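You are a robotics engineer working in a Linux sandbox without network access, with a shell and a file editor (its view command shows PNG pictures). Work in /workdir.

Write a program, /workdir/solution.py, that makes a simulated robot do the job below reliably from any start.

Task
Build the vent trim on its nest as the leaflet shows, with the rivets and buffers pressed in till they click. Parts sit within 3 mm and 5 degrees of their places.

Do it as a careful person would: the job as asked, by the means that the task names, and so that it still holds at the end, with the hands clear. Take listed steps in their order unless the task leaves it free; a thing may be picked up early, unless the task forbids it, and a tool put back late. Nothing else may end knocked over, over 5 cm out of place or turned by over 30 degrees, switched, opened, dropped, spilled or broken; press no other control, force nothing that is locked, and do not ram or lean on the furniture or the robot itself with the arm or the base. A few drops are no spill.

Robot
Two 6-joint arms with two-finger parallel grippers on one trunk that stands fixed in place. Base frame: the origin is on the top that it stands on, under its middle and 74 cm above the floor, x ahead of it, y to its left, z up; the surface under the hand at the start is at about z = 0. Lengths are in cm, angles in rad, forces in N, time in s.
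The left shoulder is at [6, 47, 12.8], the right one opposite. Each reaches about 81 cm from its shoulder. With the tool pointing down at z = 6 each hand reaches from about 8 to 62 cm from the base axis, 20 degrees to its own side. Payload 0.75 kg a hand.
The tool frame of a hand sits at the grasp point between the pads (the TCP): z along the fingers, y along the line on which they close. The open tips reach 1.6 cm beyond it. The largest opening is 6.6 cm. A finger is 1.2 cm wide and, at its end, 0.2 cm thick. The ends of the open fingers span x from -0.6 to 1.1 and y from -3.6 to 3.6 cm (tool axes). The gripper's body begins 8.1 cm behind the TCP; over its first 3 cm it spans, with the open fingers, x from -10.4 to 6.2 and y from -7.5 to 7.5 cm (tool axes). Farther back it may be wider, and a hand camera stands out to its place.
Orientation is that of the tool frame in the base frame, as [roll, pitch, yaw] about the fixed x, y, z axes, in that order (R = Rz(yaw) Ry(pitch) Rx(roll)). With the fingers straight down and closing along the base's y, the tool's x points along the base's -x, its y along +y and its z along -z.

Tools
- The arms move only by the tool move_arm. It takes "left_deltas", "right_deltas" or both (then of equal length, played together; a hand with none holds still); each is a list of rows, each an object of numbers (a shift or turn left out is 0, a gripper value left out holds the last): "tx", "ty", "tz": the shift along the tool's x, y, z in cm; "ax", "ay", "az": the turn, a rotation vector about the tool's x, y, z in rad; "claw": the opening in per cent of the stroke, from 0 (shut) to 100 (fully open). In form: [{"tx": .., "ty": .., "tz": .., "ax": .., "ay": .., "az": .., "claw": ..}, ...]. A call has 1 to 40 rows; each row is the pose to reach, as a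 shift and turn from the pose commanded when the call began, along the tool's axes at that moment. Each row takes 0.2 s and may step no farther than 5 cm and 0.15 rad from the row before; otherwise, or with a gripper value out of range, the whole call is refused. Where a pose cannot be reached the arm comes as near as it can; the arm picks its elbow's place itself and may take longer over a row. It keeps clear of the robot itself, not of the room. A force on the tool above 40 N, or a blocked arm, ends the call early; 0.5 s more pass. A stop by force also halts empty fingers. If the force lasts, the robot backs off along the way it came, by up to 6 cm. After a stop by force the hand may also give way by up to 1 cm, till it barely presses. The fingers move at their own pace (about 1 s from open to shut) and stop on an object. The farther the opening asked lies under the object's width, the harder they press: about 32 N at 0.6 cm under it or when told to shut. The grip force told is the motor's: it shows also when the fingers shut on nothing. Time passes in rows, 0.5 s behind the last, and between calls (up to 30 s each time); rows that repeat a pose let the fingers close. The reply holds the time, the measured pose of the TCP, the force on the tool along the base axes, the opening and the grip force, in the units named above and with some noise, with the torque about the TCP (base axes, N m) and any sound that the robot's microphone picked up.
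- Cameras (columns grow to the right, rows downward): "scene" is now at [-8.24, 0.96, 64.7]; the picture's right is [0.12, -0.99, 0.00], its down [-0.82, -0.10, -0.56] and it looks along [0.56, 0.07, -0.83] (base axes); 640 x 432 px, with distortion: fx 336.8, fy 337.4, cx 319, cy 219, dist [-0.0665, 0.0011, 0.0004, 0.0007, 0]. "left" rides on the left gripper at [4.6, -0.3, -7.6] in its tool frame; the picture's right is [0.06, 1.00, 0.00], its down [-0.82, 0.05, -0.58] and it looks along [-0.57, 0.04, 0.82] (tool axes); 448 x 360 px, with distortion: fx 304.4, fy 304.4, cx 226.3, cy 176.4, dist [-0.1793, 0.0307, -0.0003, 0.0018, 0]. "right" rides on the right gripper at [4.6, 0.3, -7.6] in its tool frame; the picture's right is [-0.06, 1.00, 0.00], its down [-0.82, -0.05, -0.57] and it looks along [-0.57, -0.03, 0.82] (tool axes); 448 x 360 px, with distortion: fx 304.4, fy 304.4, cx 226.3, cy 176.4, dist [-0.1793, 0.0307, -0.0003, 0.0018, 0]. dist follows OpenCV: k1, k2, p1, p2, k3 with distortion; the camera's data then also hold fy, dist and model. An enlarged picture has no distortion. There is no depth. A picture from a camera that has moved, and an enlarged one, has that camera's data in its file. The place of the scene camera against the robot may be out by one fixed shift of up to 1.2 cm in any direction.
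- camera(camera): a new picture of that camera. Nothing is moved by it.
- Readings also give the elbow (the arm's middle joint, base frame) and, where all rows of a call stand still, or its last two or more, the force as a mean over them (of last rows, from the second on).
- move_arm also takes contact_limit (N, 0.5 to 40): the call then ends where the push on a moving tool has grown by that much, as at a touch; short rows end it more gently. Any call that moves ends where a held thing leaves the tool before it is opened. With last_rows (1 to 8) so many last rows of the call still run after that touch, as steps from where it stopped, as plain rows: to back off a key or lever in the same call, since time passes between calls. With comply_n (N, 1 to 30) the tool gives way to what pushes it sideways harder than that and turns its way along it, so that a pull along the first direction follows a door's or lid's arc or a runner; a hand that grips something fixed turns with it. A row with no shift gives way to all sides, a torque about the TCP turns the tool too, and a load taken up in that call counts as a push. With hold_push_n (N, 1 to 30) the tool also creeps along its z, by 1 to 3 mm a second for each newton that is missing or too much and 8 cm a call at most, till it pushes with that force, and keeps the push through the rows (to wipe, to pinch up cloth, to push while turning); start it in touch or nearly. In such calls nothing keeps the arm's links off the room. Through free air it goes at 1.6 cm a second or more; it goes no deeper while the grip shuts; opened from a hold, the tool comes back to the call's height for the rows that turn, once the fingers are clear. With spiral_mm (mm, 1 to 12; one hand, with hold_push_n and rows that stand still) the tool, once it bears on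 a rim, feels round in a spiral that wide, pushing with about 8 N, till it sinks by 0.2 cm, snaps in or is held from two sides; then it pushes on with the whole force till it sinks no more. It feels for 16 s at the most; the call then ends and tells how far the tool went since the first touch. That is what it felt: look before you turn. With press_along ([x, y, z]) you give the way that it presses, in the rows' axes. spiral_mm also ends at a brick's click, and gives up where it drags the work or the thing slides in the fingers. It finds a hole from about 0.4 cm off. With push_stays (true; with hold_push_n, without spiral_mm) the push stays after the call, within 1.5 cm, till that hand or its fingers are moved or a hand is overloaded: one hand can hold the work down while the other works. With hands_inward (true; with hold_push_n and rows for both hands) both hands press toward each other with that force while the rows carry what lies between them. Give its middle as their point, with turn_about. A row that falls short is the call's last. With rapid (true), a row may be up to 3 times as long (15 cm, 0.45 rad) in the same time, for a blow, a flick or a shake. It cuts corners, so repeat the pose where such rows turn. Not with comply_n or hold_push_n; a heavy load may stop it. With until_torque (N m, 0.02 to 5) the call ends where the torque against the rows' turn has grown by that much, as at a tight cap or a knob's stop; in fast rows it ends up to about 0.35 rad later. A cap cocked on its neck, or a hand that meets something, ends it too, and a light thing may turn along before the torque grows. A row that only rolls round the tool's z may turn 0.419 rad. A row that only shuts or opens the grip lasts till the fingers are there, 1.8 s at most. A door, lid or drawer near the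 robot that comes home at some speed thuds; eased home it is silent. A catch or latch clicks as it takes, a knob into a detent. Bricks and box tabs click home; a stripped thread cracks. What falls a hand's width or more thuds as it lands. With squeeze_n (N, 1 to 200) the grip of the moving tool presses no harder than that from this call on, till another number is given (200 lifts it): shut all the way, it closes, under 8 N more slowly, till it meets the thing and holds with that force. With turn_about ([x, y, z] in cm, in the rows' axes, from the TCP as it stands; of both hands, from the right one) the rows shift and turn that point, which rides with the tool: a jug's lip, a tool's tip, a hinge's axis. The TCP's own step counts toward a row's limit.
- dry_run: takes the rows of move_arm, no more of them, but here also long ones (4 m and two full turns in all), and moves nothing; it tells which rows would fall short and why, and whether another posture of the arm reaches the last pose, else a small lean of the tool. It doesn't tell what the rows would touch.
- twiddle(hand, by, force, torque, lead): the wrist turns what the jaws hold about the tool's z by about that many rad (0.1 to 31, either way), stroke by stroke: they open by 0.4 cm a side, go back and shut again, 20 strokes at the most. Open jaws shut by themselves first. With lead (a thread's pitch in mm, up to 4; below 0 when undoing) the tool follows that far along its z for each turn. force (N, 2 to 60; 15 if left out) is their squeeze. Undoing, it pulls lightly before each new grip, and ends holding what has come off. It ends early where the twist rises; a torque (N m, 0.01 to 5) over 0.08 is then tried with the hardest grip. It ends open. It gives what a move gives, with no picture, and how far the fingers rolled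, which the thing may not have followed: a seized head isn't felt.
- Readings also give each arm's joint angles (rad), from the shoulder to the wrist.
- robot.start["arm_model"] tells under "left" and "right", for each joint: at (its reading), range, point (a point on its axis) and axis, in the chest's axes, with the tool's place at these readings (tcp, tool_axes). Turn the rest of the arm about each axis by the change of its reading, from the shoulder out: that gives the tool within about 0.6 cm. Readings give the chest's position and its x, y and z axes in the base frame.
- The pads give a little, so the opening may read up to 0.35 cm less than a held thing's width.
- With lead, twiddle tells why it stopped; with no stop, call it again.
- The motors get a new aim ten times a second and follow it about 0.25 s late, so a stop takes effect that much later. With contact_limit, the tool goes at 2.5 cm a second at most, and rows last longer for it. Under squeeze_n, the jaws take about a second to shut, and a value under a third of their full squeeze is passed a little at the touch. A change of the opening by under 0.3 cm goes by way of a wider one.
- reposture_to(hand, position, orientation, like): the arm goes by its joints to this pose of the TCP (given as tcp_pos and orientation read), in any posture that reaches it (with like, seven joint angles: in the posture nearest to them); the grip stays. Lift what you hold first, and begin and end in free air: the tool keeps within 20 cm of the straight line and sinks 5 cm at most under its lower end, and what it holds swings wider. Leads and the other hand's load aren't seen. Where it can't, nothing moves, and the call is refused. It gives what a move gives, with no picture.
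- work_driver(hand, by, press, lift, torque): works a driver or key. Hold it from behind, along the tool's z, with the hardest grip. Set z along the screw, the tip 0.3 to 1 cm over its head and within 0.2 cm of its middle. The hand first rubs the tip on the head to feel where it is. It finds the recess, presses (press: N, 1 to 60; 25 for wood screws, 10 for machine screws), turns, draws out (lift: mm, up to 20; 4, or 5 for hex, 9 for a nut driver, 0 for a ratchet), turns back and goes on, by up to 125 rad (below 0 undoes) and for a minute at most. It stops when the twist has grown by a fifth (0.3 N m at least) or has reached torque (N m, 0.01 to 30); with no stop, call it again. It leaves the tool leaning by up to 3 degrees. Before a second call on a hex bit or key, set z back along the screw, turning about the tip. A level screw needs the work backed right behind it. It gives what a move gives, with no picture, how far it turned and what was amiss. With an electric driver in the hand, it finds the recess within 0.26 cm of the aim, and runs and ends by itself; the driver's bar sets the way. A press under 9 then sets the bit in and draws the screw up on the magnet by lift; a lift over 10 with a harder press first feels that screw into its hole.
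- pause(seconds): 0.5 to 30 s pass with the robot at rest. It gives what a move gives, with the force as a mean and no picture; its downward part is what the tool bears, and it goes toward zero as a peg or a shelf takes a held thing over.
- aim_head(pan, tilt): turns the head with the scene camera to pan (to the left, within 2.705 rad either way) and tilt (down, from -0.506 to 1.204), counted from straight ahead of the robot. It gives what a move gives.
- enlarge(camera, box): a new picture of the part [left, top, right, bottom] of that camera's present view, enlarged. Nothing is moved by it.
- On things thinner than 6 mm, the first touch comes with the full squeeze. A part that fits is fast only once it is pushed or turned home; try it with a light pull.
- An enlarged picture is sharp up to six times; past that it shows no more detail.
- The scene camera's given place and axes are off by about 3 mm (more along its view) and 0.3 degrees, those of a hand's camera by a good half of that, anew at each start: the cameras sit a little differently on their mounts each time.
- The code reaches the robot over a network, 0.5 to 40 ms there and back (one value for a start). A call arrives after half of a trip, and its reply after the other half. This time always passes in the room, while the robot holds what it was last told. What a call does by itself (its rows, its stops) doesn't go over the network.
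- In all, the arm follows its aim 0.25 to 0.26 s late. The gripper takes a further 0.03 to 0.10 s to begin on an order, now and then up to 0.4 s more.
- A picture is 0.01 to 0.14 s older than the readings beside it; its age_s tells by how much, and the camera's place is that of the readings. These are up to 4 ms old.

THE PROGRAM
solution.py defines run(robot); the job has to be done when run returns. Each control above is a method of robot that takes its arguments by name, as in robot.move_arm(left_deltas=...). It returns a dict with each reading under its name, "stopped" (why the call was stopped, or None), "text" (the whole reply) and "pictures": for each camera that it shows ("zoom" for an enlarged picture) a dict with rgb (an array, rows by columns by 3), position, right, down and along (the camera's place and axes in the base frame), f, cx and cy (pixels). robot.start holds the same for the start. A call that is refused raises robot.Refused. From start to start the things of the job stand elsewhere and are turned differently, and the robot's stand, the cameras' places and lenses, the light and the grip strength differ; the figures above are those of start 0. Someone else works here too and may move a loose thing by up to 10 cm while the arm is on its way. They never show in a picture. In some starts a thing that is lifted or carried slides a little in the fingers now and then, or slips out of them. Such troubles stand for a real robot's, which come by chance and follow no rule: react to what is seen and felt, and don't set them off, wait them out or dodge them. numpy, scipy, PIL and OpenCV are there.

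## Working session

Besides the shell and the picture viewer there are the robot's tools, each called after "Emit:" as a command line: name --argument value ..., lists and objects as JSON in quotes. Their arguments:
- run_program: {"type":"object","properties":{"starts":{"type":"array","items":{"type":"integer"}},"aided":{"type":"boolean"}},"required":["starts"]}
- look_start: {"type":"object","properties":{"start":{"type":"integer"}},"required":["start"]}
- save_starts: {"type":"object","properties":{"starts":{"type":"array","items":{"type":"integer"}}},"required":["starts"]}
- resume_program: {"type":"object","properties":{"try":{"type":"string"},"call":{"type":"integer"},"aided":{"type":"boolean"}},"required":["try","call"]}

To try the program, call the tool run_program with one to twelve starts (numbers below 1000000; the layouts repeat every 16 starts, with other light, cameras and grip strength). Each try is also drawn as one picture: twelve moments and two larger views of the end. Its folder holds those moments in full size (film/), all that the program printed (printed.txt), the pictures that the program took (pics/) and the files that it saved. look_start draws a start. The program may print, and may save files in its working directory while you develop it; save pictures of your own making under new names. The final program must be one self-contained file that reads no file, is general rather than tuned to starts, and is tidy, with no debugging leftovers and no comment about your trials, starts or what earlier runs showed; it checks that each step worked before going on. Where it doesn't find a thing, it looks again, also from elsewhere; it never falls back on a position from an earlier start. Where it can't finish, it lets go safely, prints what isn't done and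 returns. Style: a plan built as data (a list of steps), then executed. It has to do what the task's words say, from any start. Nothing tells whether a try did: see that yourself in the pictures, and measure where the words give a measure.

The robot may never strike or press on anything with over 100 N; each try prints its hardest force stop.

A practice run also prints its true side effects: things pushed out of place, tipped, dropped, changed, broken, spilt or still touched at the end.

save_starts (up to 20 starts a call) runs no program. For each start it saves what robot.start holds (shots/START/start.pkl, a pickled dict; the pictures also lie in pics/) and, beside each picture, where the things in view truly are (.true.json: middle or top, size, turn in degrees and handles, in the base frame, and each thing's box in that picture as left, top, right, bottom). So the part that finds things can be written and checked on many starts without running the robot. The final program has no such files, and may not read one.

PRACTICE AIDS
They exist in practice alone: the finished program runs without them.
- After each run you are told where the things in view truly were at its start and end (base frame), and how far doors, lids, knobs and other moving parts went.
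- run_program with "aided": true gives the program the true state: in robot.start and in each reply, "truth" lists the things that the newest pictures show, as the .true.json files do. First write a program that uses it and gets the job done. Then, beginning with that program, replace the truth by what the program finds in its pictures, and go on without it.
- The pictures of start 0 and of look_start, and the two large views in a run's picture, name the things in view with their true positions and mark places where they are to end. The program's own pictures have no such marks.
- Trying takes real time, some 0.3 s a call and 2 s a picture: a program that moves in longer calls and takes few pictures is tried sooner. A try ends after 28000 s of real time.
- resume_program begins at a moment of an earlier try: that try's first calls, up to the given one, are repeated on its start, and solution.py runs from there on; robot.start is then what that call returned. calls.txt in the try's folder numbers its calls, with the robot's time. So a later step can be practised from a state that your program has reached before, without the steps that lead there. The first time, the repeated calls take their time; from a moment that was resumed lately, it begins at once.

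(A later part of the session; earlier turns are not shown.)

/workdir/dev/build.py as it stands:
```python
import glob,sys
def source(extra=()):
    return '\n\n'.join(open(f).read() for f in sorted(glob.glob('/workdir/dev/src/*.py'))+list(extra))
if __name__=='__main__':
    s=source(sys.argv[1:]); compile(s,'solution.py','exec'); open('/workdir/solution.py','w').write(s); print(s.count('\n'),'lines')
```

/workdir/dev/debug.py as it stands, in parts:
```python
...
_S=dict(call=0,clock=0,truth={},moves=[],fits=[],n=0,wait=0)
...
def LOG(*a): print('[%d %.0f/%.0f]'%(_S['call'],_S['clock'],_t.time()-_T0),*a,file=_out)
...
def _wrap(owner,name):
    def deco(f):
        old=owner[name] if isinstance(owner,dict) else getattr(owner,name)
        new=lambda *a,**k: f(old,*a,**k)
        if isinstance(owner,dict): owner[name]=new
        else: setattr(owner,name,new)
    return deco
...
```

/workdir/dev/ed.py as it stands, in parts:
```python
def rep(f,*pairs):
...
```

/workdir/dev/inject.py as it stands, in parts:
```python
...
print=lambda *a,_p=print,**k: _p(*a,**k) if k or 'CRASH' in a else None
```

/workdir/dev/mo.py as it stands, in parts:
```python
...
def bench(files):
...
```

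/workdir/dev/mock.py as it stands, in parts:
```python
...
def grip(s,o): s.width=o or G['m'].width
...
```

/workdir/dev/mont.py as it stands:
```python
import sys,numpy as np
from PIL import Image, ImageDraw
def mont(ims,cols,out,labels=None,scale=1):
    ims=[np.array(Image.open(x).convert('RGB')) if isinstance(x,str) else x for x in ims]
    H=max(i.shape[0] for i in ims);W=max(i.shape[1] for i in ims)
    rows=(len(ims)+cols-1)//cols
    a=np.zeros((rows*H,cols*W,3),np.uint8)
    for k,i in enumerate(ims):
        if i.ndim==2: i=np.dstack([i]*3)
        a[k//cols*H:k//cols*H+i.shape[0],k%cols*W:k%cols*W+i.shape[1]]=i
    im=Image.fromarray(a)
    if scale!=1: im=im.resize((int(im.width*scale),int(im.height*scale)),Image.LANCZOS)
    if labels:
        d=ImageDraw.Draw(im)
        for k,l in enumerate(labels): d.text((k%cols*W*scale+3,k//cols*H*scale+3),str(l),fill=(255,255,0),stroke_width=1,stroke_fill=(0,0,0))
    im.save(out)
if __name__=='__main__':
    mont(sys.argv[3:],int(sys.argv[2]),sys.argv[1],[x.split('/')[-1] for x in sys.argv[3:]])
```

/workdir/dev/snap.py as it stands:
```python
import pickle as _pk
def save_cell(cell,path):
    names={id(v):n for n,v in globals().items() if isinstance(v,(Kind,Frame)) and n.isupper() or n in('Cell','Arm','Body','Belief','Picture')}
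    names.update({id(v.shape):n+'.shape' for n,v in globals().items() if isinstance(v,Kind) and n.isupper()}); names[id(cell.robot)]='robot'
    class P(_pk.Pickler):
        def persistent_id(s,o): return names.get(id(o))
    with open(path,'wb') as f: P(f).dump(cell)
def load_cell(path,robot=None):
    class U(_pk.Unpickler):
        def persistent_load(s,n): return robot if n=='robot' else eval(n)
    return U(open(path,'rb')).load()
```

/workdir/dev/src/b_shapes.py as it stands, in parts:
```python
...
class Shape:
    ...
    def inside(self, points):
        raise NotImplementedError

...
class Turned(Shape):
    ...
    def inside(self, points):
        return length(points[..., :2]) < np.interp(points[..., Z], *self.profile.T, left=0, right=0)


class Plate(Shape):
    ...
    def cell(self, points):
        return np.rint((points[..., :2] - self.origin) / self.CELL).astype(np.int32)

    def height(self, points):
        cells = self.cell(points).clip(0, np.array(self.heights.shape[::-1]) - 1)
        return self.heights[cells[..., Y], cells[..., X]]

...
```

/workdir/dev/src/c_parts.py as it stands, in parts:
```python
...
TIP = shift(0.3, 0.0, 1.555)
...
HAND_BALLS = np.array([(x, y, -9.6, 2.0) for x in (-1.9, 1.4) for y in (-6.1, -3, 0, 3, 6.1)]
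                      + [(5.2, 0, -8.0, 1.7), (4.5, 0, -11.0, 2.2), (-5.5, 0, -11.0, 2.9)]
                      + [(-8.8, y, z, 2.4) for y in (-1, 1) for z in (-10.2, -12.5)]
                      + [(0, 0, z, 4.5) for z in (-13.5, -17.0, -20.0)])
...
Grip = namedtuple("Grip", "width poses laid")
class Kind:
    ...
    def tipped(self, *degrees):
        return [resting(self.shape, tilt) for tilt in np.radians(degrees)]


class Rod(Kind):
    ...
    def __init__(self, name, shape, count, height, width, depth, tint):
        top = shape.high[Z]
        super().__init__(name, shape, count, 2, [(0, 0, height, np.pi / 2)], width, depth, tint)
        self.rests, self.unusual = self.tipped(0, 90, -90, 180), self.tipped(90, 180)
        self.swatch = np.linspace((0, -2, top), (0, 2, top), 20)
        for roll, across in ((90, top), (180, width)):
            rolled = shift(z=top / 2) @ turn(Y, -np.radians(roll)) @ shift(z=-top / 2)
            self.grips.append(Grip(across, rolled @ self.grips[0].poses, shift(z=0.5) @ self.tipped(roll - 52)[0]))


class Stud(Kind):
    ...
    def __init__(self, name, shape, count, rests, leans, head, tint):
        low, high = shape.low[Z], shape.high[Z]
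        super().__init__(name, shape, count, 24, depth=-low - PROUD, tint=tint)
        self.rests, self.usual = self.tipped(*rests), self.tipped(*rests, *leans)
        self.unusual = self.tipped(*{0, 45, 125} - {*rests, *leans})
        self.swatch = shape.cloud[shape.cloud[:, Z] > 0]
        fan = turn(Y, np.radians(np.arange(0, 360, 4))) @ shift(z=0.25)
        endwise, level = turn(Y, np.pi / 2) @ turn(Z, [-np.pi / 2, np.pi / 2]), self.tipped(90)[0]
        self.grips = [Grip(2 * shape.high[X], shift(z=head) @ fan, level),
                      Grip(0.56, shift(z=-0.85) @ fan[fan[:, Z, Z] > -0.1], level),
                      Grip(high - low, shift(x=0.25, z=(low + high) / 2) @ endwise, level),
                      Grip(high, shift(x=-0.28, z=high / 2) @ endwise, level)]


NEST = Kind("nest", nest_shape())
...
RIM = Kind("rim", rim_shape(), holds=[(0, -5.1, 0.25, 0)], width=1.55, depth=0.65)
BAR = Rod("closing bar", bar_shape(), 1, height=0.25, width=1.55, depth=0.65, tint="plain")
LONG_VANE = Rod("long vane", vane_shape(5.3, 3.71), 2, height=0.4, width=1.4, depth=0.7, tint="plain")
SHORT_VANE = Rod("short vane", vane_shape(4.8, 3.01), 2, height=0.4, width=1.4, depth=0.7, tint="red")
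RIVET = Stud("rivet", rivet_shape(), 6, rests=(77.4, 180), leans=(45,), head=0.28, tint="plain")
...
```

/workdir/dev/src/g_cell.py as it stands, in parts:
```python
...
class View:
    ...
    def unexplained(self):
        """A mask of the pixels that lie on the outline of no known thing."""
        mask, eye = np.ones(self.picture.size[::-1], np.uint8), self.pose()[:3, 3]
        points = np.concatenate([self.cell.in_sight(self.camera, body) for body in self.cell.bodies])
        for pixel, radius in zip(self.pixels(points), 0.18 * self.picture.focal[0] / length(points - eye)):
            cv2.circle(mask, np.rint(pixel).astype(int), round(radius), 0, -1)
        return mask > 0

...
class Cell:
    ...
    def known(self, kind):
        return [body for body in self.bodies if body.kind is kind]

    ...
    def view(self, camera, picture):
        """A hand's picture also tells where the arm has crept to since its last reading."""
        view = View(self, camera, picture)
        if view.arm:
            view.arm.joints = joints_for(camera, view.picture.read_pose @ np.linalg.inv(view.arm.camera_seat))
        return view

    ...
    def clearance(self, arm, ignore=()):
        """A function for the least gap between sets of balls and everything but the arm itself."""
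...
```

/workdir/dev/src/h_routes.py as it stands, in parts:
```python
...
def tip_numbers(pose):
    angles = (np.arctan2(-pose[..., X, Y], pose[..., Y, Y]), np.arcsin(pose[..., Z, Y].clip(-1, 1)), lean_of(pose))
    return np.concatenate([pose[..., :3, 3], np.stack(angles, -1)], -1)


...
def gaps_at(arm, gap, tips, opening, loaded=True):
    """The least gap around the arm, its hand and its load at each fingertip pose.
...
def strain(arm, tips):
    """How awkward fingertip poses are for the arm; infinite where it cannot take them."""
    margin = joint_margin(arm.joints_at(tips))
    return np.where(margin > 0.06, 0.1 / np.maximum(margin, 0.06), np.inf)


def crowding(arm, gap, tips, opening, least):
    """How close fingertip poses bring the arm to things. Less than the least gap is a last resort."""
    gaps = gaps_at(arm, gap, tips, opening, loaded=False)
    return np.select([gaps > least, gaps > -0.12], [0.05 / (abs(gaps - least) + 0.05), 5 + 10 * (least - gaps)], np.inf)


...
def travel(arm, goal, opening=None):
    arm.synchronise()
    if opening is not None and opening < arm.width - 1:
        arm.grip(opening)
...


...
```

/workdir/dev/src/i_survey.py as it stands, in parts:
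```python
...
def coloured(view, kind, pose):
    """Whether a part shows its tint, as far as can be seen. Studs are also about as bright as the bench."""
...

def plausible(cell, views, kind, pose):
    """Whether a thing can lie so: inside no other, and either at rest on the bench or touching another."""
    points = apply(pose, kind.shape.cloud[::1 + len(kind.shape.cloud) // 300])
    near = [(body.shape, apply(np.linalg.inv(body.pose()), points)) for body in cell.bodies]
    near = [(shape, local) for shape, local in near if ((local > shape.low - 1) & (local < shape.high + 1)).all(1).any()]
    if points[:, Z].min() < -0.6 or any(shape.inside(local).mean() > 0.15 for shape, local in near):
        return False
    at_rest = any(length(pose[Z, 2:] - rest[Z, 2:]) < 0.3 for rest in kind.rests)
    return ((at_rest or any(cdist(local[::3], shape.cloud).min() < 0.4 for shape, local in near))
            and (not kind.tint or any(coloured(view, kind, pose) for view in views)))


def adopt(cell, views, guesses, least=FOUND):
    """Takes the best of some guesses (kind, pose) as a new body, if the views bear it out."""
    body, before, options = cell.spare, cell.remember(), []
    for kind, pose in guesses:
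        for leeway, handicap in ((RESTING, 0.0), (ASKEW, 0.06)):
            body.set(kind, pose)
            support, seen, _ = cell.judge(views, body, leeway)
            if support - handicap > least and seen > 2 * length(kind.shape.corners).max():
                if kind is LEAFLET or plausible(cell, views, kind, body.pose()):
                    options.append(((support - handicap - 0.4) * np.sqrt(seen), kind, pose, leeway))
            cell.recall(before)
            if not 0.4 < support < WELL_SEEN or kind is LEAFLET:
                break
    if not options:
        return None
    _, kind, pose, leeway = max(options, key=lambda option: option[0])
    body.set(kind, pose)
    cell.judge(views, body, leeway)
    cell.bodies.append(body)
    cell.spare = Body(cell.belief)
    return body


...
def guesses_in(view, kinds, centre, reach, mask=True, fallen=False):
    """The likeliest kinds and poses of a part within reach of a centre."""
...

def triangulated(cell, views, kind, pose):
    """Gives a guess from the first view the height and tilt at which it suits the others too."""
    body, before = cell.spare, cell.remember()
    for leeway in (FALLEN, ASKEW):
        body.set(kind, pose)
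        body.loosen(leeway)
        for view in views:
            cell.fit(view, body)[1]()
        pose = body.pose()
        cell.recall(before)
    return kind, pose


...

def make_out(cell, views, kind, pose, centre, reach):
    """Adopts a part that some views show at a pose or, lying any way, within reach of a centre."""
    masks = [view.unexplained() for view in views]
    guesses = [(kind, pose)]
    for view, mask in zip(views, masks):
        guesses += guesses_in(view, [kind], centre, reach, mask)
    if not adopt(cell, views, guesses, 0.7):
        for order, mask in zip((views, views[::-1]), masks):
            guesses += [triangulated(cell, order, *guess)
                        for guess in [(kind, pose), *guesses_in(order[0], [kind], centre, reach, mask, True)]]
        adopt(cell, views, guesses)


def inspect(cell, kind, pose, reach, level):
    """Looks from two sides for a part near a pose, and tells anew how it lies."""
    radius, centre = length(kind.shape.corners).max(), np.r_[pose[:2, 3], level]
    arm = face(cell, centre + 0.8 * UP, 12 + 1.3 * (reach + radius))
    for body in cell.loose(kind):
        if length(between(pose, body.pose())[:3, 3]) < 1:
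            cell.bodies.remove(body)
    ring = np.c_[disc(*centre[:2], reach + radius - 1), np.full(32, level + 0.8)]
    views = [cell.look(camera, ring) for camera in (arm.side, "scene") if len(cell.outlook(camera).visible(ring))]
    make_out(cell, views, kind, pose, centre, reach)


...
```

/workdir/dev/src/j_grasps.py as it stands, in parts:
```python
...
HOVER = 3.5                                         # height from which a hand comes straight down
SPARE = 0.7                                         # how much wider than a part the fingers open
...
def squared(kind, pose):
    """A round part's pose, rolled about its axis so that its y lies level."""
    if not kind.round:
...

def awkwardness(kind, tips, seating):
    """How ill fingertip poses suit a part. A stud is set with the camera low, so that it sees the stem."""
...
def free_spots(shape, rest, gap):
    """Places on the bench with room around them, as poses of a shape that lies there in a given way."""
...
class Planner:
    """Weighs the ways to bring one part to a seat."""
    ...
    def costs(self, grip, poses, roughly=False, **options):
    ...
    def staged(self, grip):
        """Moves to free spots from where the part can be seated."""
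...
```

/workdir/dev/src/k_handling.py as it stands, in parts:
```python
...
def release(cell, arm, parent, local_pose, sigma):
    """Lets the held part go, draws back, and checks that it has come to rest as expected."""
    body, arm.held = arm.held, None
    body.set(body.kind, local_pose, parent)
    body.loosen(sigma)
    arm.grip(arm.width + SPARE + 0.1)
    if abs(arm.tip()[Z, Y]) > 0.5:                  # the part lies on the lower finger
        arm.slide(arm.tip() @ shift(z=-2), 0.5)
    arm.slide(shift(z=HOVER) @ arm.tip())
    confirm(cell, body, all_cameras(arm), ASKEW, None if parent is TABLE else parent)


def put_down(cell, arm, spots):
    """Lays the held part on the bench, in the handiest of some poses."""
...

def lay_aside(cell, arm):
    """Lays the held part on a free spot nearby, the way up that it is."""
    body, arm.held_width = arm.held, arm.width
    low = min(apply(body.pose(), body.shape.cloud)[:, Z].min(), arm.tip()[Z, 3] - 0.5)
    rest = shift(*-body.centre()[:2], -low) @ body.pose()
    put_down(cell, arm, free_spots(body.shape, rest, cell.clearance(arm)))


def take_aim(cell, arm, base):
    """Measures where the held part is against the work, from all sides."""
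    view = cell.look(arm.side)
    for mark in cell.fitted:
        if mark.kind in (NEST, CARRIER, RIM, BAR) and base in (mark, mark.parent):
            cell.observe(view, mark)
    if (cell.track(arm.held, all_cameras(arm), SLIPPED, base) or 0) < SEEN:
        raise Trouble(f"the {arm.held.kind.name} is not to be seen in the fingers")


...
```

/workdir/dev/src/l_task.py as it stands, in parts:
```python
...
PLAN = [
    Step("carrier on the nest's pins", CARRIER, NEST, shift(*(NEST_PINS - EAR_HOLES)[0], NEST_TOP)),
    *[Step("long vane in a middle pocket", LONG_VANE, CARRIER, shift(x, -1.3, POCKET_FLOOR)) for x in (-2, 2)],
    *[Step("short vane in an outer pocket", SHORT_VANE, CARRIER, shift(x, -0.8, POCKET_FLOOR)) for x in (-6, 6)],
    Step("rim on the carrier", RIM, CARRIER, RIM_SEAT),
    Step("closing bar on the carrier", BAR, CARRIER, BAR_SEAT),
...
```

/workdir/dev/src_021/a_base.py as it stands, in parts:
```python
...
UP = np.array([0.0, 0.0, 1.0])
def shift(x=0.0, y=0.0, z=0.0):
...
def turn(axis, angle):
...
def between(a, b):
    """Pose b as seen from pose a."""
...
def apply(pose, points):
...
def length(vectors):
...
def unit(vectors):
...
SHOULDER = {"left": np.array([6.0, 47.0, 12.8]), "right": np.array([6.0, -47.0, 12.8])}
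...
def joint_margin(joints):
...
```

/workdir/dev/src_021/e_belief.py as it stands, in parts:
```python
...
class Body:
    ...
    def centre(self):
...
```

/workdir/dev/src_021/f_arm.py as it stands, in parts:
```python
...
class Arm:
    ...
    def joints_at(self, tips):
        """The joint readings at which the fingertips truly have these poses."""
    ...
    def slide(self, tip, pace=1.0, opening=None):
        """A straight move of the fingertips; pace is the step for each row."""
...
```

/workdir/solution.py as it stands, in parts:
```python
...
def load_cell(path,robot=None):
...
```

View /tmp/a.png

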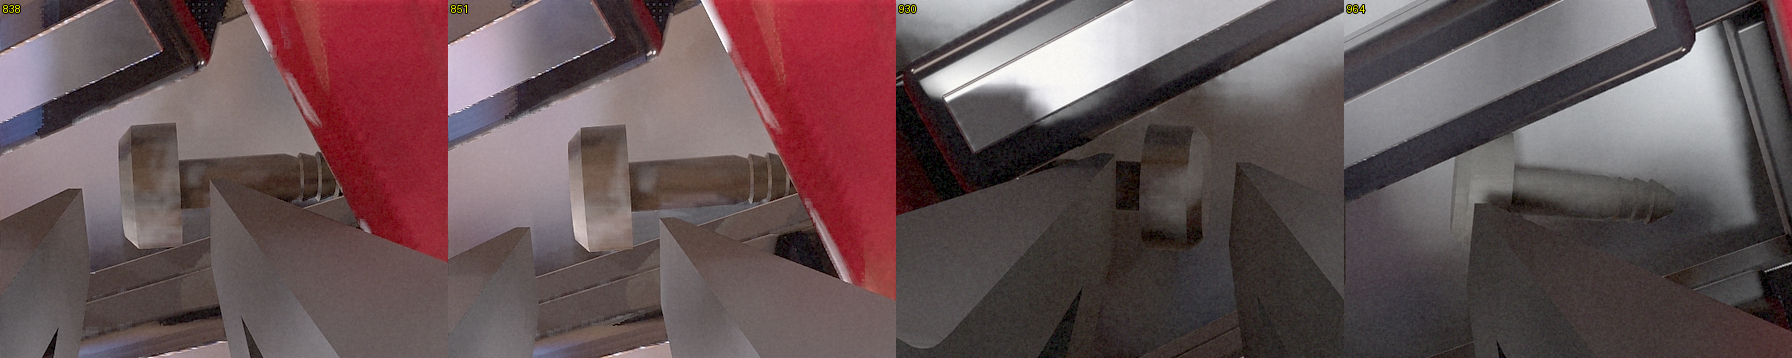

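```bash
cd /workdir/dev; cp -r src src_022; cat ed.py; cat > t.py <<'EOF'
from ed import rep
rep('c',
"""            self.grips.append(Grip(across, rolled @ self.grips[0].poses, shift(z=0.5) @ self.tipped(roll - 52)[0]))
""","""            self.grips.append(Grip(across, rolled @ shift(z=0.2) @ self.grips[0].poses, self.tipped(roll - 53)[0]))
""",
"{0, 45, 125}","{0, 45, 130}")
rep('k',
"""    arm.grip(arm.width + SPARE + 0.1)
    if abs(arm.tip()[Z, Y]) > 0.5:                  # the part lies on the lower finger
        arm.slide(arm.tip() @ shift(z=-2), 0.5)
""","""    on_finger = abs(arm.tip()[Z, Y]) > 0.5
    arm.grip(arm.width + (0.5 if on_finger else SPARE + 0.1))
    if on_finger:
        arm.slide(arm.tip() @ shift(z=-2), 0.3)
""",
('def lay_aside','def take_aim'),'''def lay_aside(cell, arm):
    """Lays the held part on a free spot nearby: a stud with the hand upright, any other the way up that it is."""
    body, arm.held_width = arm.held, arm.width
    tip = turn(Y, np.pi) if body.kind.round else arm.tip()
    pose = tip @ between(arm.tip(), body.pose())
    points = apply(pose, body.shape.cloud)
    rest = shift(*-points.mean(0)[:2], -min(points[:, Z].min(), tip[Z, 3] - 0.5)) @ pose
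    put_down(cell, arm, free_spots(body.shape, rest, cell.clearance(arm)))


''')
rep('i',
('def plausible','def adopt'),'''def plausible(cell, views, kind, pose):
    """Whether a thing can lie so: inside no other, and either at rest on the bench or touching another."""
    points = apply(pose, kind.shape.cloud)
    near = [(body.shape, apply(np.linalg.inv(body.pose()), points)) for body in cell.bodies]
    near = [(shape, local) for shape, local in near if ((local > shape.low - 1) & (local < shape.high + 1)).all(1).any()]
    if points[:, Z].min() < -0.6 or any(shape.inside(local).mean() > 0.15 for shape, local in near):
        return False
    at_rest = any(length(pose[Z, 2:] - rest[Z, 2:]) < 0.3 for rest in kind.rests + (len(views) > 1) * kind.unusual)
    return ((at_rest or any(cKDTree(shape.cloud).count_neighbors(cKDTree(local), 0.5) for shape, local in near))
            and (not kind.tint or any(coloured(view, kind, pose) for view in views)))


''',
"def triangulated(",'''def landed(cell, view, kind, pose):
    """Slides a guess along the line of sight until it lies on the bench or on a known thing."""
    points, ray = apply(pose, kind.shape.cloud), view.pose()[:3, 3] - pose[:3, 3]
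    steps = np.outer(np.arange(4, -0.1, -0.2) - points[:, Z].min(), ray / ray[Z])
    sunk = sum(body.shape.inside(apply(np.linalg.inv(body.pose()), points[::3] + steps[:, None] - 0.2 * UP)).any(1)
               for body in cell.bodies if not body.kind.round)
    return kind, shift(*steps[np.r_[sunk[:-1] > 0, True].argmax()]) @ pose


def triangulated(''',
('def make_out','def inspect'),'''def make_out(cell, views, kind, pose, centre, reach):
    """Adopts a part that some views show at a pose or, lying any way, within reach of a centre."""
    def candidates(view, fallen):
        found = guesses_in(view, [kind], centre, reach, view.unexplained(), fallen)
        moved = [landed(cell, view, *guess) for guess in found]
        return found + [new for new, old in zip(moved, found) if abs(new[1][Z, 3] - old[1][Z, 3]) > 0.5]

    guesses = [(kind, pose)] + [guess for view in views for guess in candidates(view, False)]
    if not adopt(cell, views, guesses, 0.7):
        for order in (views, views[::-1])[:len(views)]:
            guesses += [triangulated(cell, order, *guess) for guess in [(kind, pose), *candidates(order[0], True)]]
        adopt(cell, views, guesses)


''')
EOF
python3 t.py; cat > t3.py <<'EOF'
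from mo import *
bench([glob.glob('/workdir/runs/02[2-9]_start%s/mo/%s.pkl'%tuple(n.split('/')))[0] for n in sys.argv[1:]])
EOF
export OMP_NUM_THREADS=1 OPENBLAS_NUM_THREADS=1; python3 t3.py 80/599 80/603 84/1092 84/1096 84/245 & python3 t3.py 84/684 90/439 95/1097 95/1135 95/756; wait
```

```text
def rep(f,*pairs):
    p='/workdir/dev/'+(f if '.py' in f else __import__('glob').glob('/workdir/dev/src/%s_*.py'%f)[0][13:]); s=open(p).read()
    for a,b in zip(pairs[::2],pairs[1::2]):
        if isinstance(a,tuple):
            i=s.index(a[0]); j=s.index(a[1],i+1) if a[1] else len(s); s=s[:i]+b+s[j:]
        else:
            assert s.count(a)==1,(s.count(a),a); s=s.replace(a,b)
    open(p,'w').write(s)
84/684   rim         r9 true d 7.2 z 2.4 tilt  13 ok e 0.08 dtilt 0 14s
80/599   rim         r4 true d 0.6 z 3.7 tilt   1 ok e 0.10 dtilt 0 17s
80/603   rim         r9 true d 0.6 z 3.7 tilt   1 ok e 0.13 dtilt 0 22s
90/439   rivet       r9 true d 6.0 z 0.5 tilt  77 ok e 0.03 dtilt 0 27s
84/1092  rivet       r4 true d 0.1 z 1.4 tilt   0 ok e 0.11 dtilt 2 14s
95/1097  buffer      r9 true d 10.2 z 1.1 tilt 130 WRONG e 0.62 dtilt 57 17s
84/1096  rivet       r9 true d 0.1 z 1.4 tilt   0 ok e 0.12 dtilt 3 13s
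95/1135  buffer      r4 true d 0.5 z 1.1 tilt 130 ok e 0.08 dtilt 0 16s
95/756   rivet       r4 true d 1.0 z 4.0 tilt  76 ok e 0.06 dtilt 1 3s
84/245   long vane   r9 true d 8.6 z 1.9 tilt  16 ok e 0.17 dtilt 6 13s
```

```bash
cd /workdir/runs; ls -d *start14 *start30 *start46 *start62 *start78 2>/dev/null; ls 021_start78/snap 020_start62/snap 019_start62/snap| tr '\n' ' '; grep -h 'TEXT' 019_start62/out.txt 020_start62/out.txt | cut -c1-330 | tail -8
```

```text
005_start14
018_start46
019_start62
020_start62
021_start78
019_start62/snap: 125.pkl 1366.pkl 166.pkl 201.pkl 2148.pkl 230.pkl 264.pkl 2928.pkl 296.pkl 330.pkl 365.pkl 3708.pkl 399.pkl 411.pkl 439.pkl 4472.pkl 451.pkl 491.pkl 502.pkl 523.pkl 5251.pkl 556.pkl 568.pkl 573.pkl 576.pkl 6045.pkl 6819.pkl 7627.pkl 8419.pkl 9208.pkl  021_start78/snap: 1006.pkl 1131.pkl 1194.pkl 1255.pkl 1316.pkl 1377.pkl 1438.pkl 149.pkl 1499.pkl 236.pkl 271.pkl 309.pkl 340.pkl 383.pkl 874.pkl [2927 3593/5468]    TEXT right hand out of reach, approached as far as the arm can: row 15 (row 15: the arm would meet the robot's body; short by 1.3 cm and 0.105 rad)
[3707 4300/6501]    TEXT right hand out of reach, approached as far as the arm can: row 15 (row 15: the arm would meet the robot's body; short by 1.2 cm and 0.087 rad)
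[4471 4964/7461]    TEXT right hand out of reach, approached as far as the arm can: row 16 (row 16: the arm would meet the robot's body; short by 1.7 cm and 0.14 rad)
[5250 5659/8524]    TEXT right hand out of reach, approached as far as the arm can: row 15 (row 15: the arm would meet the robot's body; short by 0.8 cm and 0.07 rad)
[6044 6378/9688]    TEXT right hand out of reach, approached as far as the arm can: row 15 (row 15: the arm would meet the robot's body; short by 1.1 cm and 0.105 rad)
[6818 7092/10792]    TEXT right hand out of reach, approached as far as the arm can: row 16 (row 16: the arm would meet the robot's body; short by 3.1 cm and 0.122 rad)
[7626 8045/12227]    TEXT right hand out of reach, approached as far as the arm can: row 16 (row 16: the arm would meet the robot's body; short by 0.8 cm and 0.07 rad)
[10008 10539/16205]    TEXT right hand out of reach, approached as far as the arm can: row 15 (row 15: the arm would meet the robot's body; short by 1.0 cm and 0.087 rad)ls: cannot access '020_start62/snap': No such file or directory
grep: 020_start62/out.txt: No such file or directory
```

```bash
cd /workdir/dev; ls ../runs/020_start62; cat mock.py; cat p7.py | head -50; cat > t4.py <<'EOF'
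from lib import *
for f in ['../runs/021_start78/snap/149.pkl','../runs/019_start62/snap/125.pkl',glob.glob('../runs/*start46/cell1.pkl')[0]]:
    cell=load_cell(f); arm=cell.arms['right']
    body=min(cell.known(RIVET),key=lambda b:length(b.centre()-SHOULDER['right'])); print(f,body.pose()[:3,3],body.pose()[:3,Z],'zeros',cell.belief.mean[arm.zeros],cell.belief.mean[arm.base])
    gap=cell.clearance(arm,[body,*cell.arms.values()])
    here=squared(RIVET,body.pose())@RIVET.symmetries
    for g in RIVET.grips:
        tips=(here[:,None]@g.poses).reshape(-1,4,4); tips=tips[np.isfinite(awkwardness(RIVET,tips,False))]
        rows=[]
        for lift,sp in((0,.7),(3.5,1.4)):
            t=shift(z=lift)@tips; rows+= [joint_margin(arm.joints_at(t)),gaps_at(arm,lambda b:np.full(len(b),9.),t,g.width+sp),gaps_at(arm,gap,t,g.width+sp)]
        R=np.c_[np.degrees(tip_numbers(tips)[:,3:]),np.array(rows).T]
        R=R[(R[:,3]>0)&(R[:,4]>-.6)]
        print('w',g.width); print(R[np.argsort(-R[:,7])][:5].round(2))
EOF
export OMP_NUM_THREADS=1 OPENBLAS_NUM_THREADS=1; python3 t4.py
```

```text
calls.txt
dry2.pkl
film
film.png
pics
printed.txt
solution.py
exec(open('/workdir/dev/lib.py').read())
class R:
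    def __init__(s,i): s.start=pickle.load(open('/workdir/shots/%d/start.pkl'%i,'rb')); s.rows=0
def follow(s,tips,pushes=0,opening=None):
    s.joints=s.joints_at(tips[-1]); s.cell.robot.rows+=len(tips)
    if np.isnan(s.joints).any(): raise Trouble('nan')
    if opening is not None: s.width=opening
    if np.max(pushes)>4: s.cell.heard+='click'
Arm.follow=follow
G={}
def grip(s,o): s.width=o or G['m'].width
Arm.grip=grip
Cell.track=lambda *a,**k:1
Arm.synchronise=lambda s:0
take_aim=lambda *a:0
def seek(cell,kind): return cell.loose(kind)
_pm=plan_move
def plan_move(*a):
    m=G['m']=_pm(*a); G['s']+='%s%.0f%s'%(m.arm.side[0].upper(),np.degrees(lean_of(m.body.pose()@m.grasp)),'' if m.width==m.body.kind.grips[0].width else '(w%.1f)'%m.width)+'/%.1f'%m.cost; return m
LF={0:(3,17,0),1:(2,15,-.08),2:(0,19.4,0),3:(0,18,-.1),4:(0,21,0),5:(-4,15,.03),6:(-2,21,0),7:(1,21,0),8:(0,20,.05),9:(-4,19,0),10:(-3,21,0),11:(0,18,0),12:(0,17,0),13:(1,17,-.12),14:(1,21,0),15:(-3,19,0)}
NP={1:(37,-4),3:(37,-4),8:(37,-9)}
def make(i):
    cell=Cell(R(i)); TR=json.load(open('/workdir/shots/%d/pics/000_scene.true.json'%i))['things']
    def add(k,T): b=Body(cell.belief); b.set(k,T); cell.bodies.append(b); return b
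    for t in TR:
        k=next(v for n,v in KINDS.items() if t['name'].endswith(n)); T=turn(Z,np.radians(t['yaw']-(90 if k.round else 0)))@resting(k.shape,np.radians(t['tilt'] if k.round else 0))
        c=apply(T,(k.shape.low+k.shape.high)/2)[0]; add(k,shift(*(t['centre'][:2]-c[:2]))@T)
    N=cell.known(HOLDER)[0].pose()@shift(-30,-5) if i not in NP else shift(*NP[i])@turn(Z,-np.pi/2)
    cell.fitted.append(add(NEST,N)); add(LEAFLET,N@shift(*LF[i][:2])@turn(Z,LF[i][2])); return cell
if __name__=='__main__':
  for i in sys.argv[1:]:
    if i.isdigit(): cell=make(int(i))
    else:
        cell=load_cell(i,R(0))
        for b in cell.known(BAR): b.anchor=b.anchor@turn(Z,np.pi/2*('cell1' in i))
    t0=time.time(); G['s']=''
    if len(cell.loose(RIVET))>6: cell.bodies.remove(cell.loose(RIVET)[5])
    for a in cell.arms.values(): park(a)
    for st in PLAN[len(cell.fitted)-1:]:
        if not cell.loose(st.kind): G['s']+=' -'; continue
        G['s']+=' '+st.kind.name[:2]
        try:
            for _ in range(6):
                if advance(cell,st): break
            else: raise Trouble('loop')
        except Trouble as e:
            b=next((a.held for a in cell.arms.values() if a.held),cell.loose(st.kind)[0])
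            G['s']+='[%s @%s]'%(e,b.pose()[:2,3].round()); b.set(b.kind,st.seat,cell.known(st.base)[0]); cell.fitted.append(b)
            for a in cell.arms.values(): a.held=None
    print(i,G['s'],'rows',cell.robot.rows,'%.0fs'%(time.time()-t0),flush=True)
def run(robot):
    import pickle
    cell=Cell(robot); arm=cell.arms['right']; out=[]
    arm.synchronise(); arm.slide(tip_pose([27,-35,20,0,0,0.2]),3.0); arm.synchronise()
    for opening in (6.6,2.1,0.0):
        arm.grip(opening)
        for a in (0.7,):
          for z in (0.5,4,8):
            for yaw in a+np.radians([0,-30,-60,-90,30,60,90,180]):
                for lean in (-0.7,0,0.35,0.7):
                    if abs(yaw-a)<1.2 and lean<0 or abs(yaw-a)>3 and lean>0: continue
                    rs=np.arange(19,9.1,-.25)
                    T=tip_pose([(6+r*np.cos(a),-47+r*np.sin(a),z,yaw,0,lean) for r in rs])
                    rows=[dict(zip(("tx","ty","tz","ax","ay","az"),to_twist(between(arm.command,p@np.linalg.inv(TIP))).tolist())) for p in T]
                    try: t=robot.dry_run(right_deltas=rows)['text']
                    except robot.Refused as e: t='REFUSED '+str(e)
                    out.append((opening,a,z,yaw,lean,T,t)); pickle.dump(out,open('dry2.pkl','wb'))
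../runs/021_start78/snap/149.pkl [ 16.266 -38.759   0.684] [ 0.935 -0.28   0.218] zeros [ 0.015  0.001  0.001 -0.032  0.022  0.017] [ 0.922  0.059  0.095 -0.001  0.001]
w 1.4
[[-16.67   0.    41.38   0.47  -0.09  -0.09   0.5   -0.34  -0.34]
 [-16.67   0.    37.38   0.45  -0.35  -0.35   0.48  -0.43  -0.43]
 [163.33   0.   -45.38   0.02  -0.23  -0.23   0.07  -0.46  -0.46]
 [163.33   0.   -41.38   0.04  -0.49  -0.49   0.09  -0.58  -0.58]]
w 0.56
[]
w 2.8
[[ 73.33 -12.62  30.     0.41  -0.34  -0.34   0.45  -0.92  -0.92]]
w 0.7
[[ 73.33 -12.62  30.     0.43   0.2    0.2    0.47  -0.12  -0.12]]
../runs/019_start62/snap/125.pkl [ 16.081 -38.41    0.681] [ 0.936 -0.275  0.219] zeros [ 0.016  0.004  0.001 -0.033  0.022  0.017] [ 0.593  0.395  0.061 -0.    -0.002]
w 1.4
[[-16.38   0.    41.36   0.48   0.04   0.04   0.51  -0.23  -0.23]
 [-16.38   0.    37.36   0.45  -0.22  -0.22   0.48  -0.31  -0.31]
 [163.62   0.   -45.36   0.02  -0.1   -0.1    0.07  -0.33  -0.33]
 [-16.38   0.    33.36   0.42  -0.49  -0.49   0.46  -0.43  -0.43]
 [163.62   0.   -41.36   0.04  -0.35  -0.35   0.09  -0.45  -0.45]]
w 0.56
[]
w 2.8
[[ 73.62 -12.64  30.     0.41  -0.32  -0.34   0.45  -0.87  -0.87]]
w 0.7
[[ 73.62 -12.64  30.     0.43   0.25   0.25   0.48  -0.05  -0.05]]
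../runs/018_start46/cell1.pkl [ 15.158 -39.079   0.683] [ 0.936 -0.276  0.218] zeros [0. 0. 0. 0. 0. 0.] [0. 0. 0. 0. 0.]
w 1.4
[]
w 0.56
[]
w 2.8
[]
w 0.7
[[ 73.57 -12.61  30.     0.42  -0.35  -0.35   0.46  -0.6   -0.6 ]]
```

```bash
cd /workdir/dev; cat > t.py <<'EOF'
from ed import rep
rep('c',
"""                      Grip(0.56, shift(z=-0.85)""","""                      *[Grip(2 * shape.high[X] + 0.1, shift(z=head) @ np.concatenate([
                          turn(X, side * skew) @ fan[::2] for side in (-1, 1)]), level) for skew in (0.3, 0.6)],
                      Grip(0.56, shift(z=-0.85)""",
"just to move it, by its stem","just to move it, askew or by its stem")
EOF
python3 t.py; export OMP_NUM_THREADS=1 OPENBLAS_NUM_THREADS=1; sed -i 's/for g in RIVET.grips:/for g in RIVET.grips[1:3]:/; s/\[:5\].round/[:3].round/' t4.py; python3 t4.py
```

```text
../runs/021_start78/snap/149.pkl [ 16.266 -38.759   0.684] [ 0.935 -0.28   0.218] zeros [ 0.015  0.001  0.001 -0.032  0.022  0.017] [ 0.922  0.059  0.095 -0.001  0.001]
w 1.5
[[   0.12   -3.7    41.93    0.55    0.84    0.13    0.57   -0.06   -0.06]
 [-179.88    3.7   -49.93    0.01    0.78    0.13    0.04   -0.06   -0.06]
 [   0.12   -3.7    33.93    0.49    0.44    0.18    0.52   -0.08   -0.08]]
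w 1.5
[[20.19  4.88 27.09  0.44  0.71  0.19  0.48  0.32  0.32]
 [20.19  4.88 35.09  0.51  1.21  0.15  0.55  0.31  0.31]
 [20.19  4.88 19.09  0.36 -0.03 -0.03  0.42  0.19  0.19]]
../runs/019_start62/snap/125.pkl [ 16.081 -38.41    0.681] [ 0.936 -0.275  0.219] zeros [ 0.016  0.004  0.001 -0.033  0.022  0.017] [ 0.593  0.395  0.061 -0.    -0.002]
w 1.5
[[-179.58    3.71  -49.91    0.01    0.89    0.13    0.04    0.04    0.04]
 [   0.42   -3.71   41.91    0.55    0.93    0.09    0.58    0.03    0.03]
 [-179.58    3.71  -41.91    0.05    0.54    0.15    0.08    0.01    0.01]]
w 1.5
[[20.48  4.87 27.07  0.44  0.83  0.18  0.49  0.42  0.42]
 [20.48  4.87 35.07  0.52  1.3   0.14  0.55  0.4   0.4 ]
 [20.48  4.87 19.07  0.37  0.09  0.09  0.42  0.3   0.3 ]]
../runs/018_start46/cell1.pkl [ 15.158 -39.079   0.683] [ 0.936 -0.276  0.218] zeros [0. 0. 0. 0. 0. 0.] [0. 0. 0. 0. 0.]
w 1.5
[[-179.63    3.7   -49.93    0.03   -0.12   -0.12    0.06   -1.05   -1.05]
 [   0.37   -3.7    41.93    0.54   -0.09   -0.09    0.57   -1.06   -1.06]
 [-179.63    3.7   -41.93    0.06   -0.4    -0.4     0.09   -1.06   -1.06]]
w 1.5
[[20.43  4.89 35.09  0.5   0.31  0.15  0.54 -0.62 -0.62]
 [20.43  4.89 27.09  0.43  0.06  0.06  0.47 -0.62 -0.62]]
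```

```bash
cd /workdir/dev; cat > t.py <<'EOF'
from ed import rep
rep('j',
"def access_costs(",'''def above(arm, tips, height=HOVER):
    """Fingertip poses raised by a height. Near the arm's foot, the way up slants away from it."""
    outward = (tips[..., :3, 3] - SHOULDER[arm.side]) * [1, 1, 0]
    slant = np.interp(length(outward), [14, 17], [0.5, 0])
    return shift(*(height * (UP + slant[..., None] * unit(outward))).T) @ tips


def access_costs(''',
"strain(arm, shift(z=lift) @ tips[keep])","strain(arm, above(arm, tips[keep], lift))",
"crowding(arm, gap, shift(z=lift) @ tips[keep], width","crowding(arm, gap, above(arm, tips[keep], lift), width")
rep('k',
"travel(arm, shift(z=HOVER) @ body.pose() @ grasp, move","travel(arm, above(arm, body.pose() @ grasp), move",
"arm.slide(shift(z=1.8) @ body.pose() @ grasp, opening","arm.slide(above(arm, body.pose() @ grasp, 1.8), opening",
"""    arm.slide(shift(z=HOVER) @ arm.tip())
    cell.track""","""    arm.slide(above(arm, arm.tip()))
    cell.track""",
"travel(arm, shift(z=HOVER) @ tip)","travel(arm, above(arm, tip))",
"""    arm.slide(shift(z=HOVER) @ arm.tip())
    confirm""","""    arm.slide(above(arm, arm.tip()))
    confirm""",
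"travel(arm, shift(z=HOVER) @ tips[j], 0.0)","travel(arm, above(arm, tips[j]), 0.0)")
rep('l',"arm.slide(shift(z=HOVER) @ arm.tip())","arm.slide(above(arm, arm.tip()))")
EOF
python3 t.py; export OMP_NUM_THREADS=1 OPENBLAS_NUM_THREADS=1; python3 mock.py ../runs/021_start78/snap/149.pkl & python3 mock.py ../runs/018_start46/cell1.pkl; wait
```

```text
../runs/018_start46/cell1.pkl  caL10/0.9 loR0/0.5 loR5/0.5 shR5/0.6 shR5/0.6 riL-5/0.9 clR-6/0.8 riR21/0.8 riR21/0.9 riR21/1.7 riR-11/2.5L17/0.9 riR-48(w0.6)/4.6R21/0.8 ri[no hand can bring the rivet to its place @[ 15. -39.]] buR-28/0.7 buR-28/0.8 rows 1936 47s
../runs/021_start78/snap/149.pkl  caL10/0.9 loR-0/0.5 loR4/0.6 shR5/0.7 - riL-5/0.9 clR-2/0.8 riR21/0.8 riR21/0.9 riR21/2.0 riR-11/2.5L17/0.9 riR30(w0.7)/4.0R21/0.8 riR-48(w0.6)/4.5R21/0.8 buR-28/0.7 buR-28/0.9 rows 1946 52s
```

```bash
cd /workdir/dev; cat > t5.py <<'EOF'
from lib import *
for f in [glob.glob('../runs/*start46/cell1.pkl')[0],'../runs/021_start78/snap/149.pkl']:
    cell=load_cell(f); arm=cell.arms['right']
    body=min(cell.known(RIVET),key=lambda b:length(b.centre()-SHOULDER['right']))
    P=Planner(cell,body,cell.known(NEST)[0].pose()@PLAN[0].seat@PLAN[12].seat)
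    for g in RIVET.grips:
        t=time.time(); c=P.costs(g,P.here); m=P.staged(g); print(g.width,c.min(),np.isfinite(c).sum(),[round(x.cost,1) for x in m],'%.0fs'%(time.time()-t))
    g=RIVET.grips[2]; tips=(P.here[:,None]@g.poses).reshape(-1,4,4); tips=tips[np.isfinite(awkwardness(RIVET,tips,False))]
    gap=P.gaps[1]
    R=np.c_[np.degrees(tip_numbers(tips)[:,3:]),gaps_at(arm,gap,tips,2.2),gaps_at(arm,gap,above(arm,tips),2.9),apply(tips @ np.linalg.inv(TIP), HAND_BALLS[:, :3])[..., Z].min(-1)]
    print(R[R[:,3]>-.3].round(2))
EOF
export OMP_NUM_THREADS=1 OPENBLAS_NUM_THREADS=1; python3 t5.py
```

```text
1.4 inf 0 [] 2s
1.5 7.628752620193941 1 [] 1s
1.5 1.1005272407549533 2 [] 1s
0.56 inf 0 [] 1s
2.8 inf 0 [] 1s
0.7 inf 0 [] 1s
[[  20.43    4.89   27.09    0.06    1.11    6.73]
 [  20.43    4.89   35.09    0.15    1.11    4.83]
 [-159.57   -4.89  -51.09    0.1     1.13    2.77]
 [-159.57   -4.89  -43.09    0.12    1.11    4.18]
 [-159.57   -4.89  -35.09   -0.04    1.1     5.52]]
1.4 7.259209322478601 1 [] 1s
1.5 0.9512748688640723 3 [np.float64(11.3), np.float64(11.4), np.float64(11.4), np.float64(11.4), np.float64(11.4)] 2s
1.5 0.8322764047659872 3 [np.float64(9.8), np.float64(9.8), np.float64(9.8), np.float64(9.8), np.float64(9.8)] 3s
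0.56 inf 0 [] 1s
2.8 inf 0 [] 1s
0.7 1.0142293537948501 1 [np.float64(3.8), np.float64(3.8), np.float64(3.8), np.float64(3.8), np.float64(3.8)] 1s
[[  20.19    4.88   19.09   -0.03    1.92    8.53]
 [  20.19    4.88   27.09    0.19    2.05    6.74]
 [  20.19    4.88   35.09    0.15    2.04    4.83]
 [-159.81   -4.88  -51.09    0.1     1.99    2.77]
 [-159.81   -4.88  -43.09    0.12    2.01    4.18]
 [-159.81   -4.88  -35.09    0.15    2.02    5.52]
 [-159.81   -4.88  -27.09    0.1     1.83    6.78]]
```

```bash
cd /workdir/dev; cat > t.py <<'EOF'
from ed import rep
rep('c',
("        self.grips = [Grip(2 * shape.high[X], shift(z=head) @ fan, level),","                      Grip(0.56"),
"""        skewed = [np.r_[turn(X, skew) @ fan[::2], turn(X, -skew) @ fan[::2]] for skew in (0.3, 0.6)]
        self.grips = [Grip(2 * shape.high[X], shift(z=head) @ fan, level),
                      *[Grip(2 * shape.high[X] + 0.1, shift(z=head) @ poses, self.rests[0]) for poses in skewed],
""")
EOF
python3 t.py; sed -i '/^    g=RIVET.grips\[2\]/,$d' t5.py; export OMP_NUM_THREADS=1 OPENBLAS_NUM_THREADS=1; python3 t5.py
```

```text
1.4 inf 0 [] 2s
1.5 7.628752620193941 1 [np.float64(11.3), np.float64(11.3), np.float64(11.3), np.float64(11.3), np.float64(11.3)] 1s
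1.5 1.1005272407549533 2 [np.float64(5.3), np.float64(5.3), np.float64(5.3), np.float64(5.3), np.float64(5.3)] 2s
0.56 inf 0 [] 1s
2.8 inf 0 [] 1s
0.7 inf 0 [] 0s
1.4 7.259209322478601 1 [] 1s
1.5 0.9512748688640723 3 [np.float64(4.3), np.float64(4.3), np.float64(4.4), np.float64(4.4), np.float64(4.4)] 1s
1.5 0.8322764047659872 3 [np.float64(4.6), np.float64(4.6), np.float64(4.6), np.float64(4.6), np.float64(4.6)] 1s
0.56 inf 0 [] 1s
2.8 inf 0 [] 1s
0.7 1.0142293537948501 1 [np.float64(3.8), np.float64(3.8), np.float64(3.8), np.float64(3.8), np.float64(3.8)] 1s
```

```bash
cd /workdir/dev; cat > t.py <<'EOF'
from ed import rep
rep('j',"extra, laid = 0.5 if grip is self.kind.grips[0] else 1.5, between(self.kind.rests[0], grip.laid)","laid = between(self.kind.rests[0], grip.laid)",
"def staged(self, grip):","def staged(self, grip, extra):",
"from where the part can be seated.","from where the part can be seated; they cost that much extra.",
"    for grip in bodies[0].kind.grips:","    for rank, grip in enumerate(bodies[0].kind.grips):",
"planner.staged(grip)]","planner.staged(grip, 0.5 + 0.4 * rank)]")
EOF
python3 t.py; cat > inject.py <<'EOF'

_START=int(_os.getcwd().split('start')[-1]); _RNG=np.random.default_rng(_START); _CAP=3300
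_DROPS={96:{LONG_VANE:2,RIM:2,BAR:2},97:{LONG_VANE:3,SHORT_VANE:3}}.get(_START,{})
@_wrap(globals(),'carry')
def _(old,cell,arm,poses):
    k=arm.held.kind
    if _DROPS.get(k,0) and _S.get('row',0)<2 and _RNG.random()<(.6 if k is RIVET else .9):
        _DROPS[k]-=1; _S['row']=_S.get('row',0)+1; _S['drop']=(arm,_RNG.uniform(.55,.97) if _RNG.random()<.65 else _RNG.uniform(.1,.55))
    try: return old(cell,arm,poses)
    finally: _S.pop('drop',None)
@_wrap(globals(),'carry_out')
def _(old,cell,step):
    _S['row']=0; ok=old(cell,step)
    if not ok: LOG('STEP FAILED',step.what)
    return ok
print=lambda *a,_p=print,**k: _p(*a,**k) if k or 'CRASH' in a else None
EOF
python3 build.py snap.py debug.py inject.py; df -h /workdir | tail -1; du -sh ../runs
```

```text
2257 lines
/dev/vda        252G   14G   69G  17% /
12G	../runs
```

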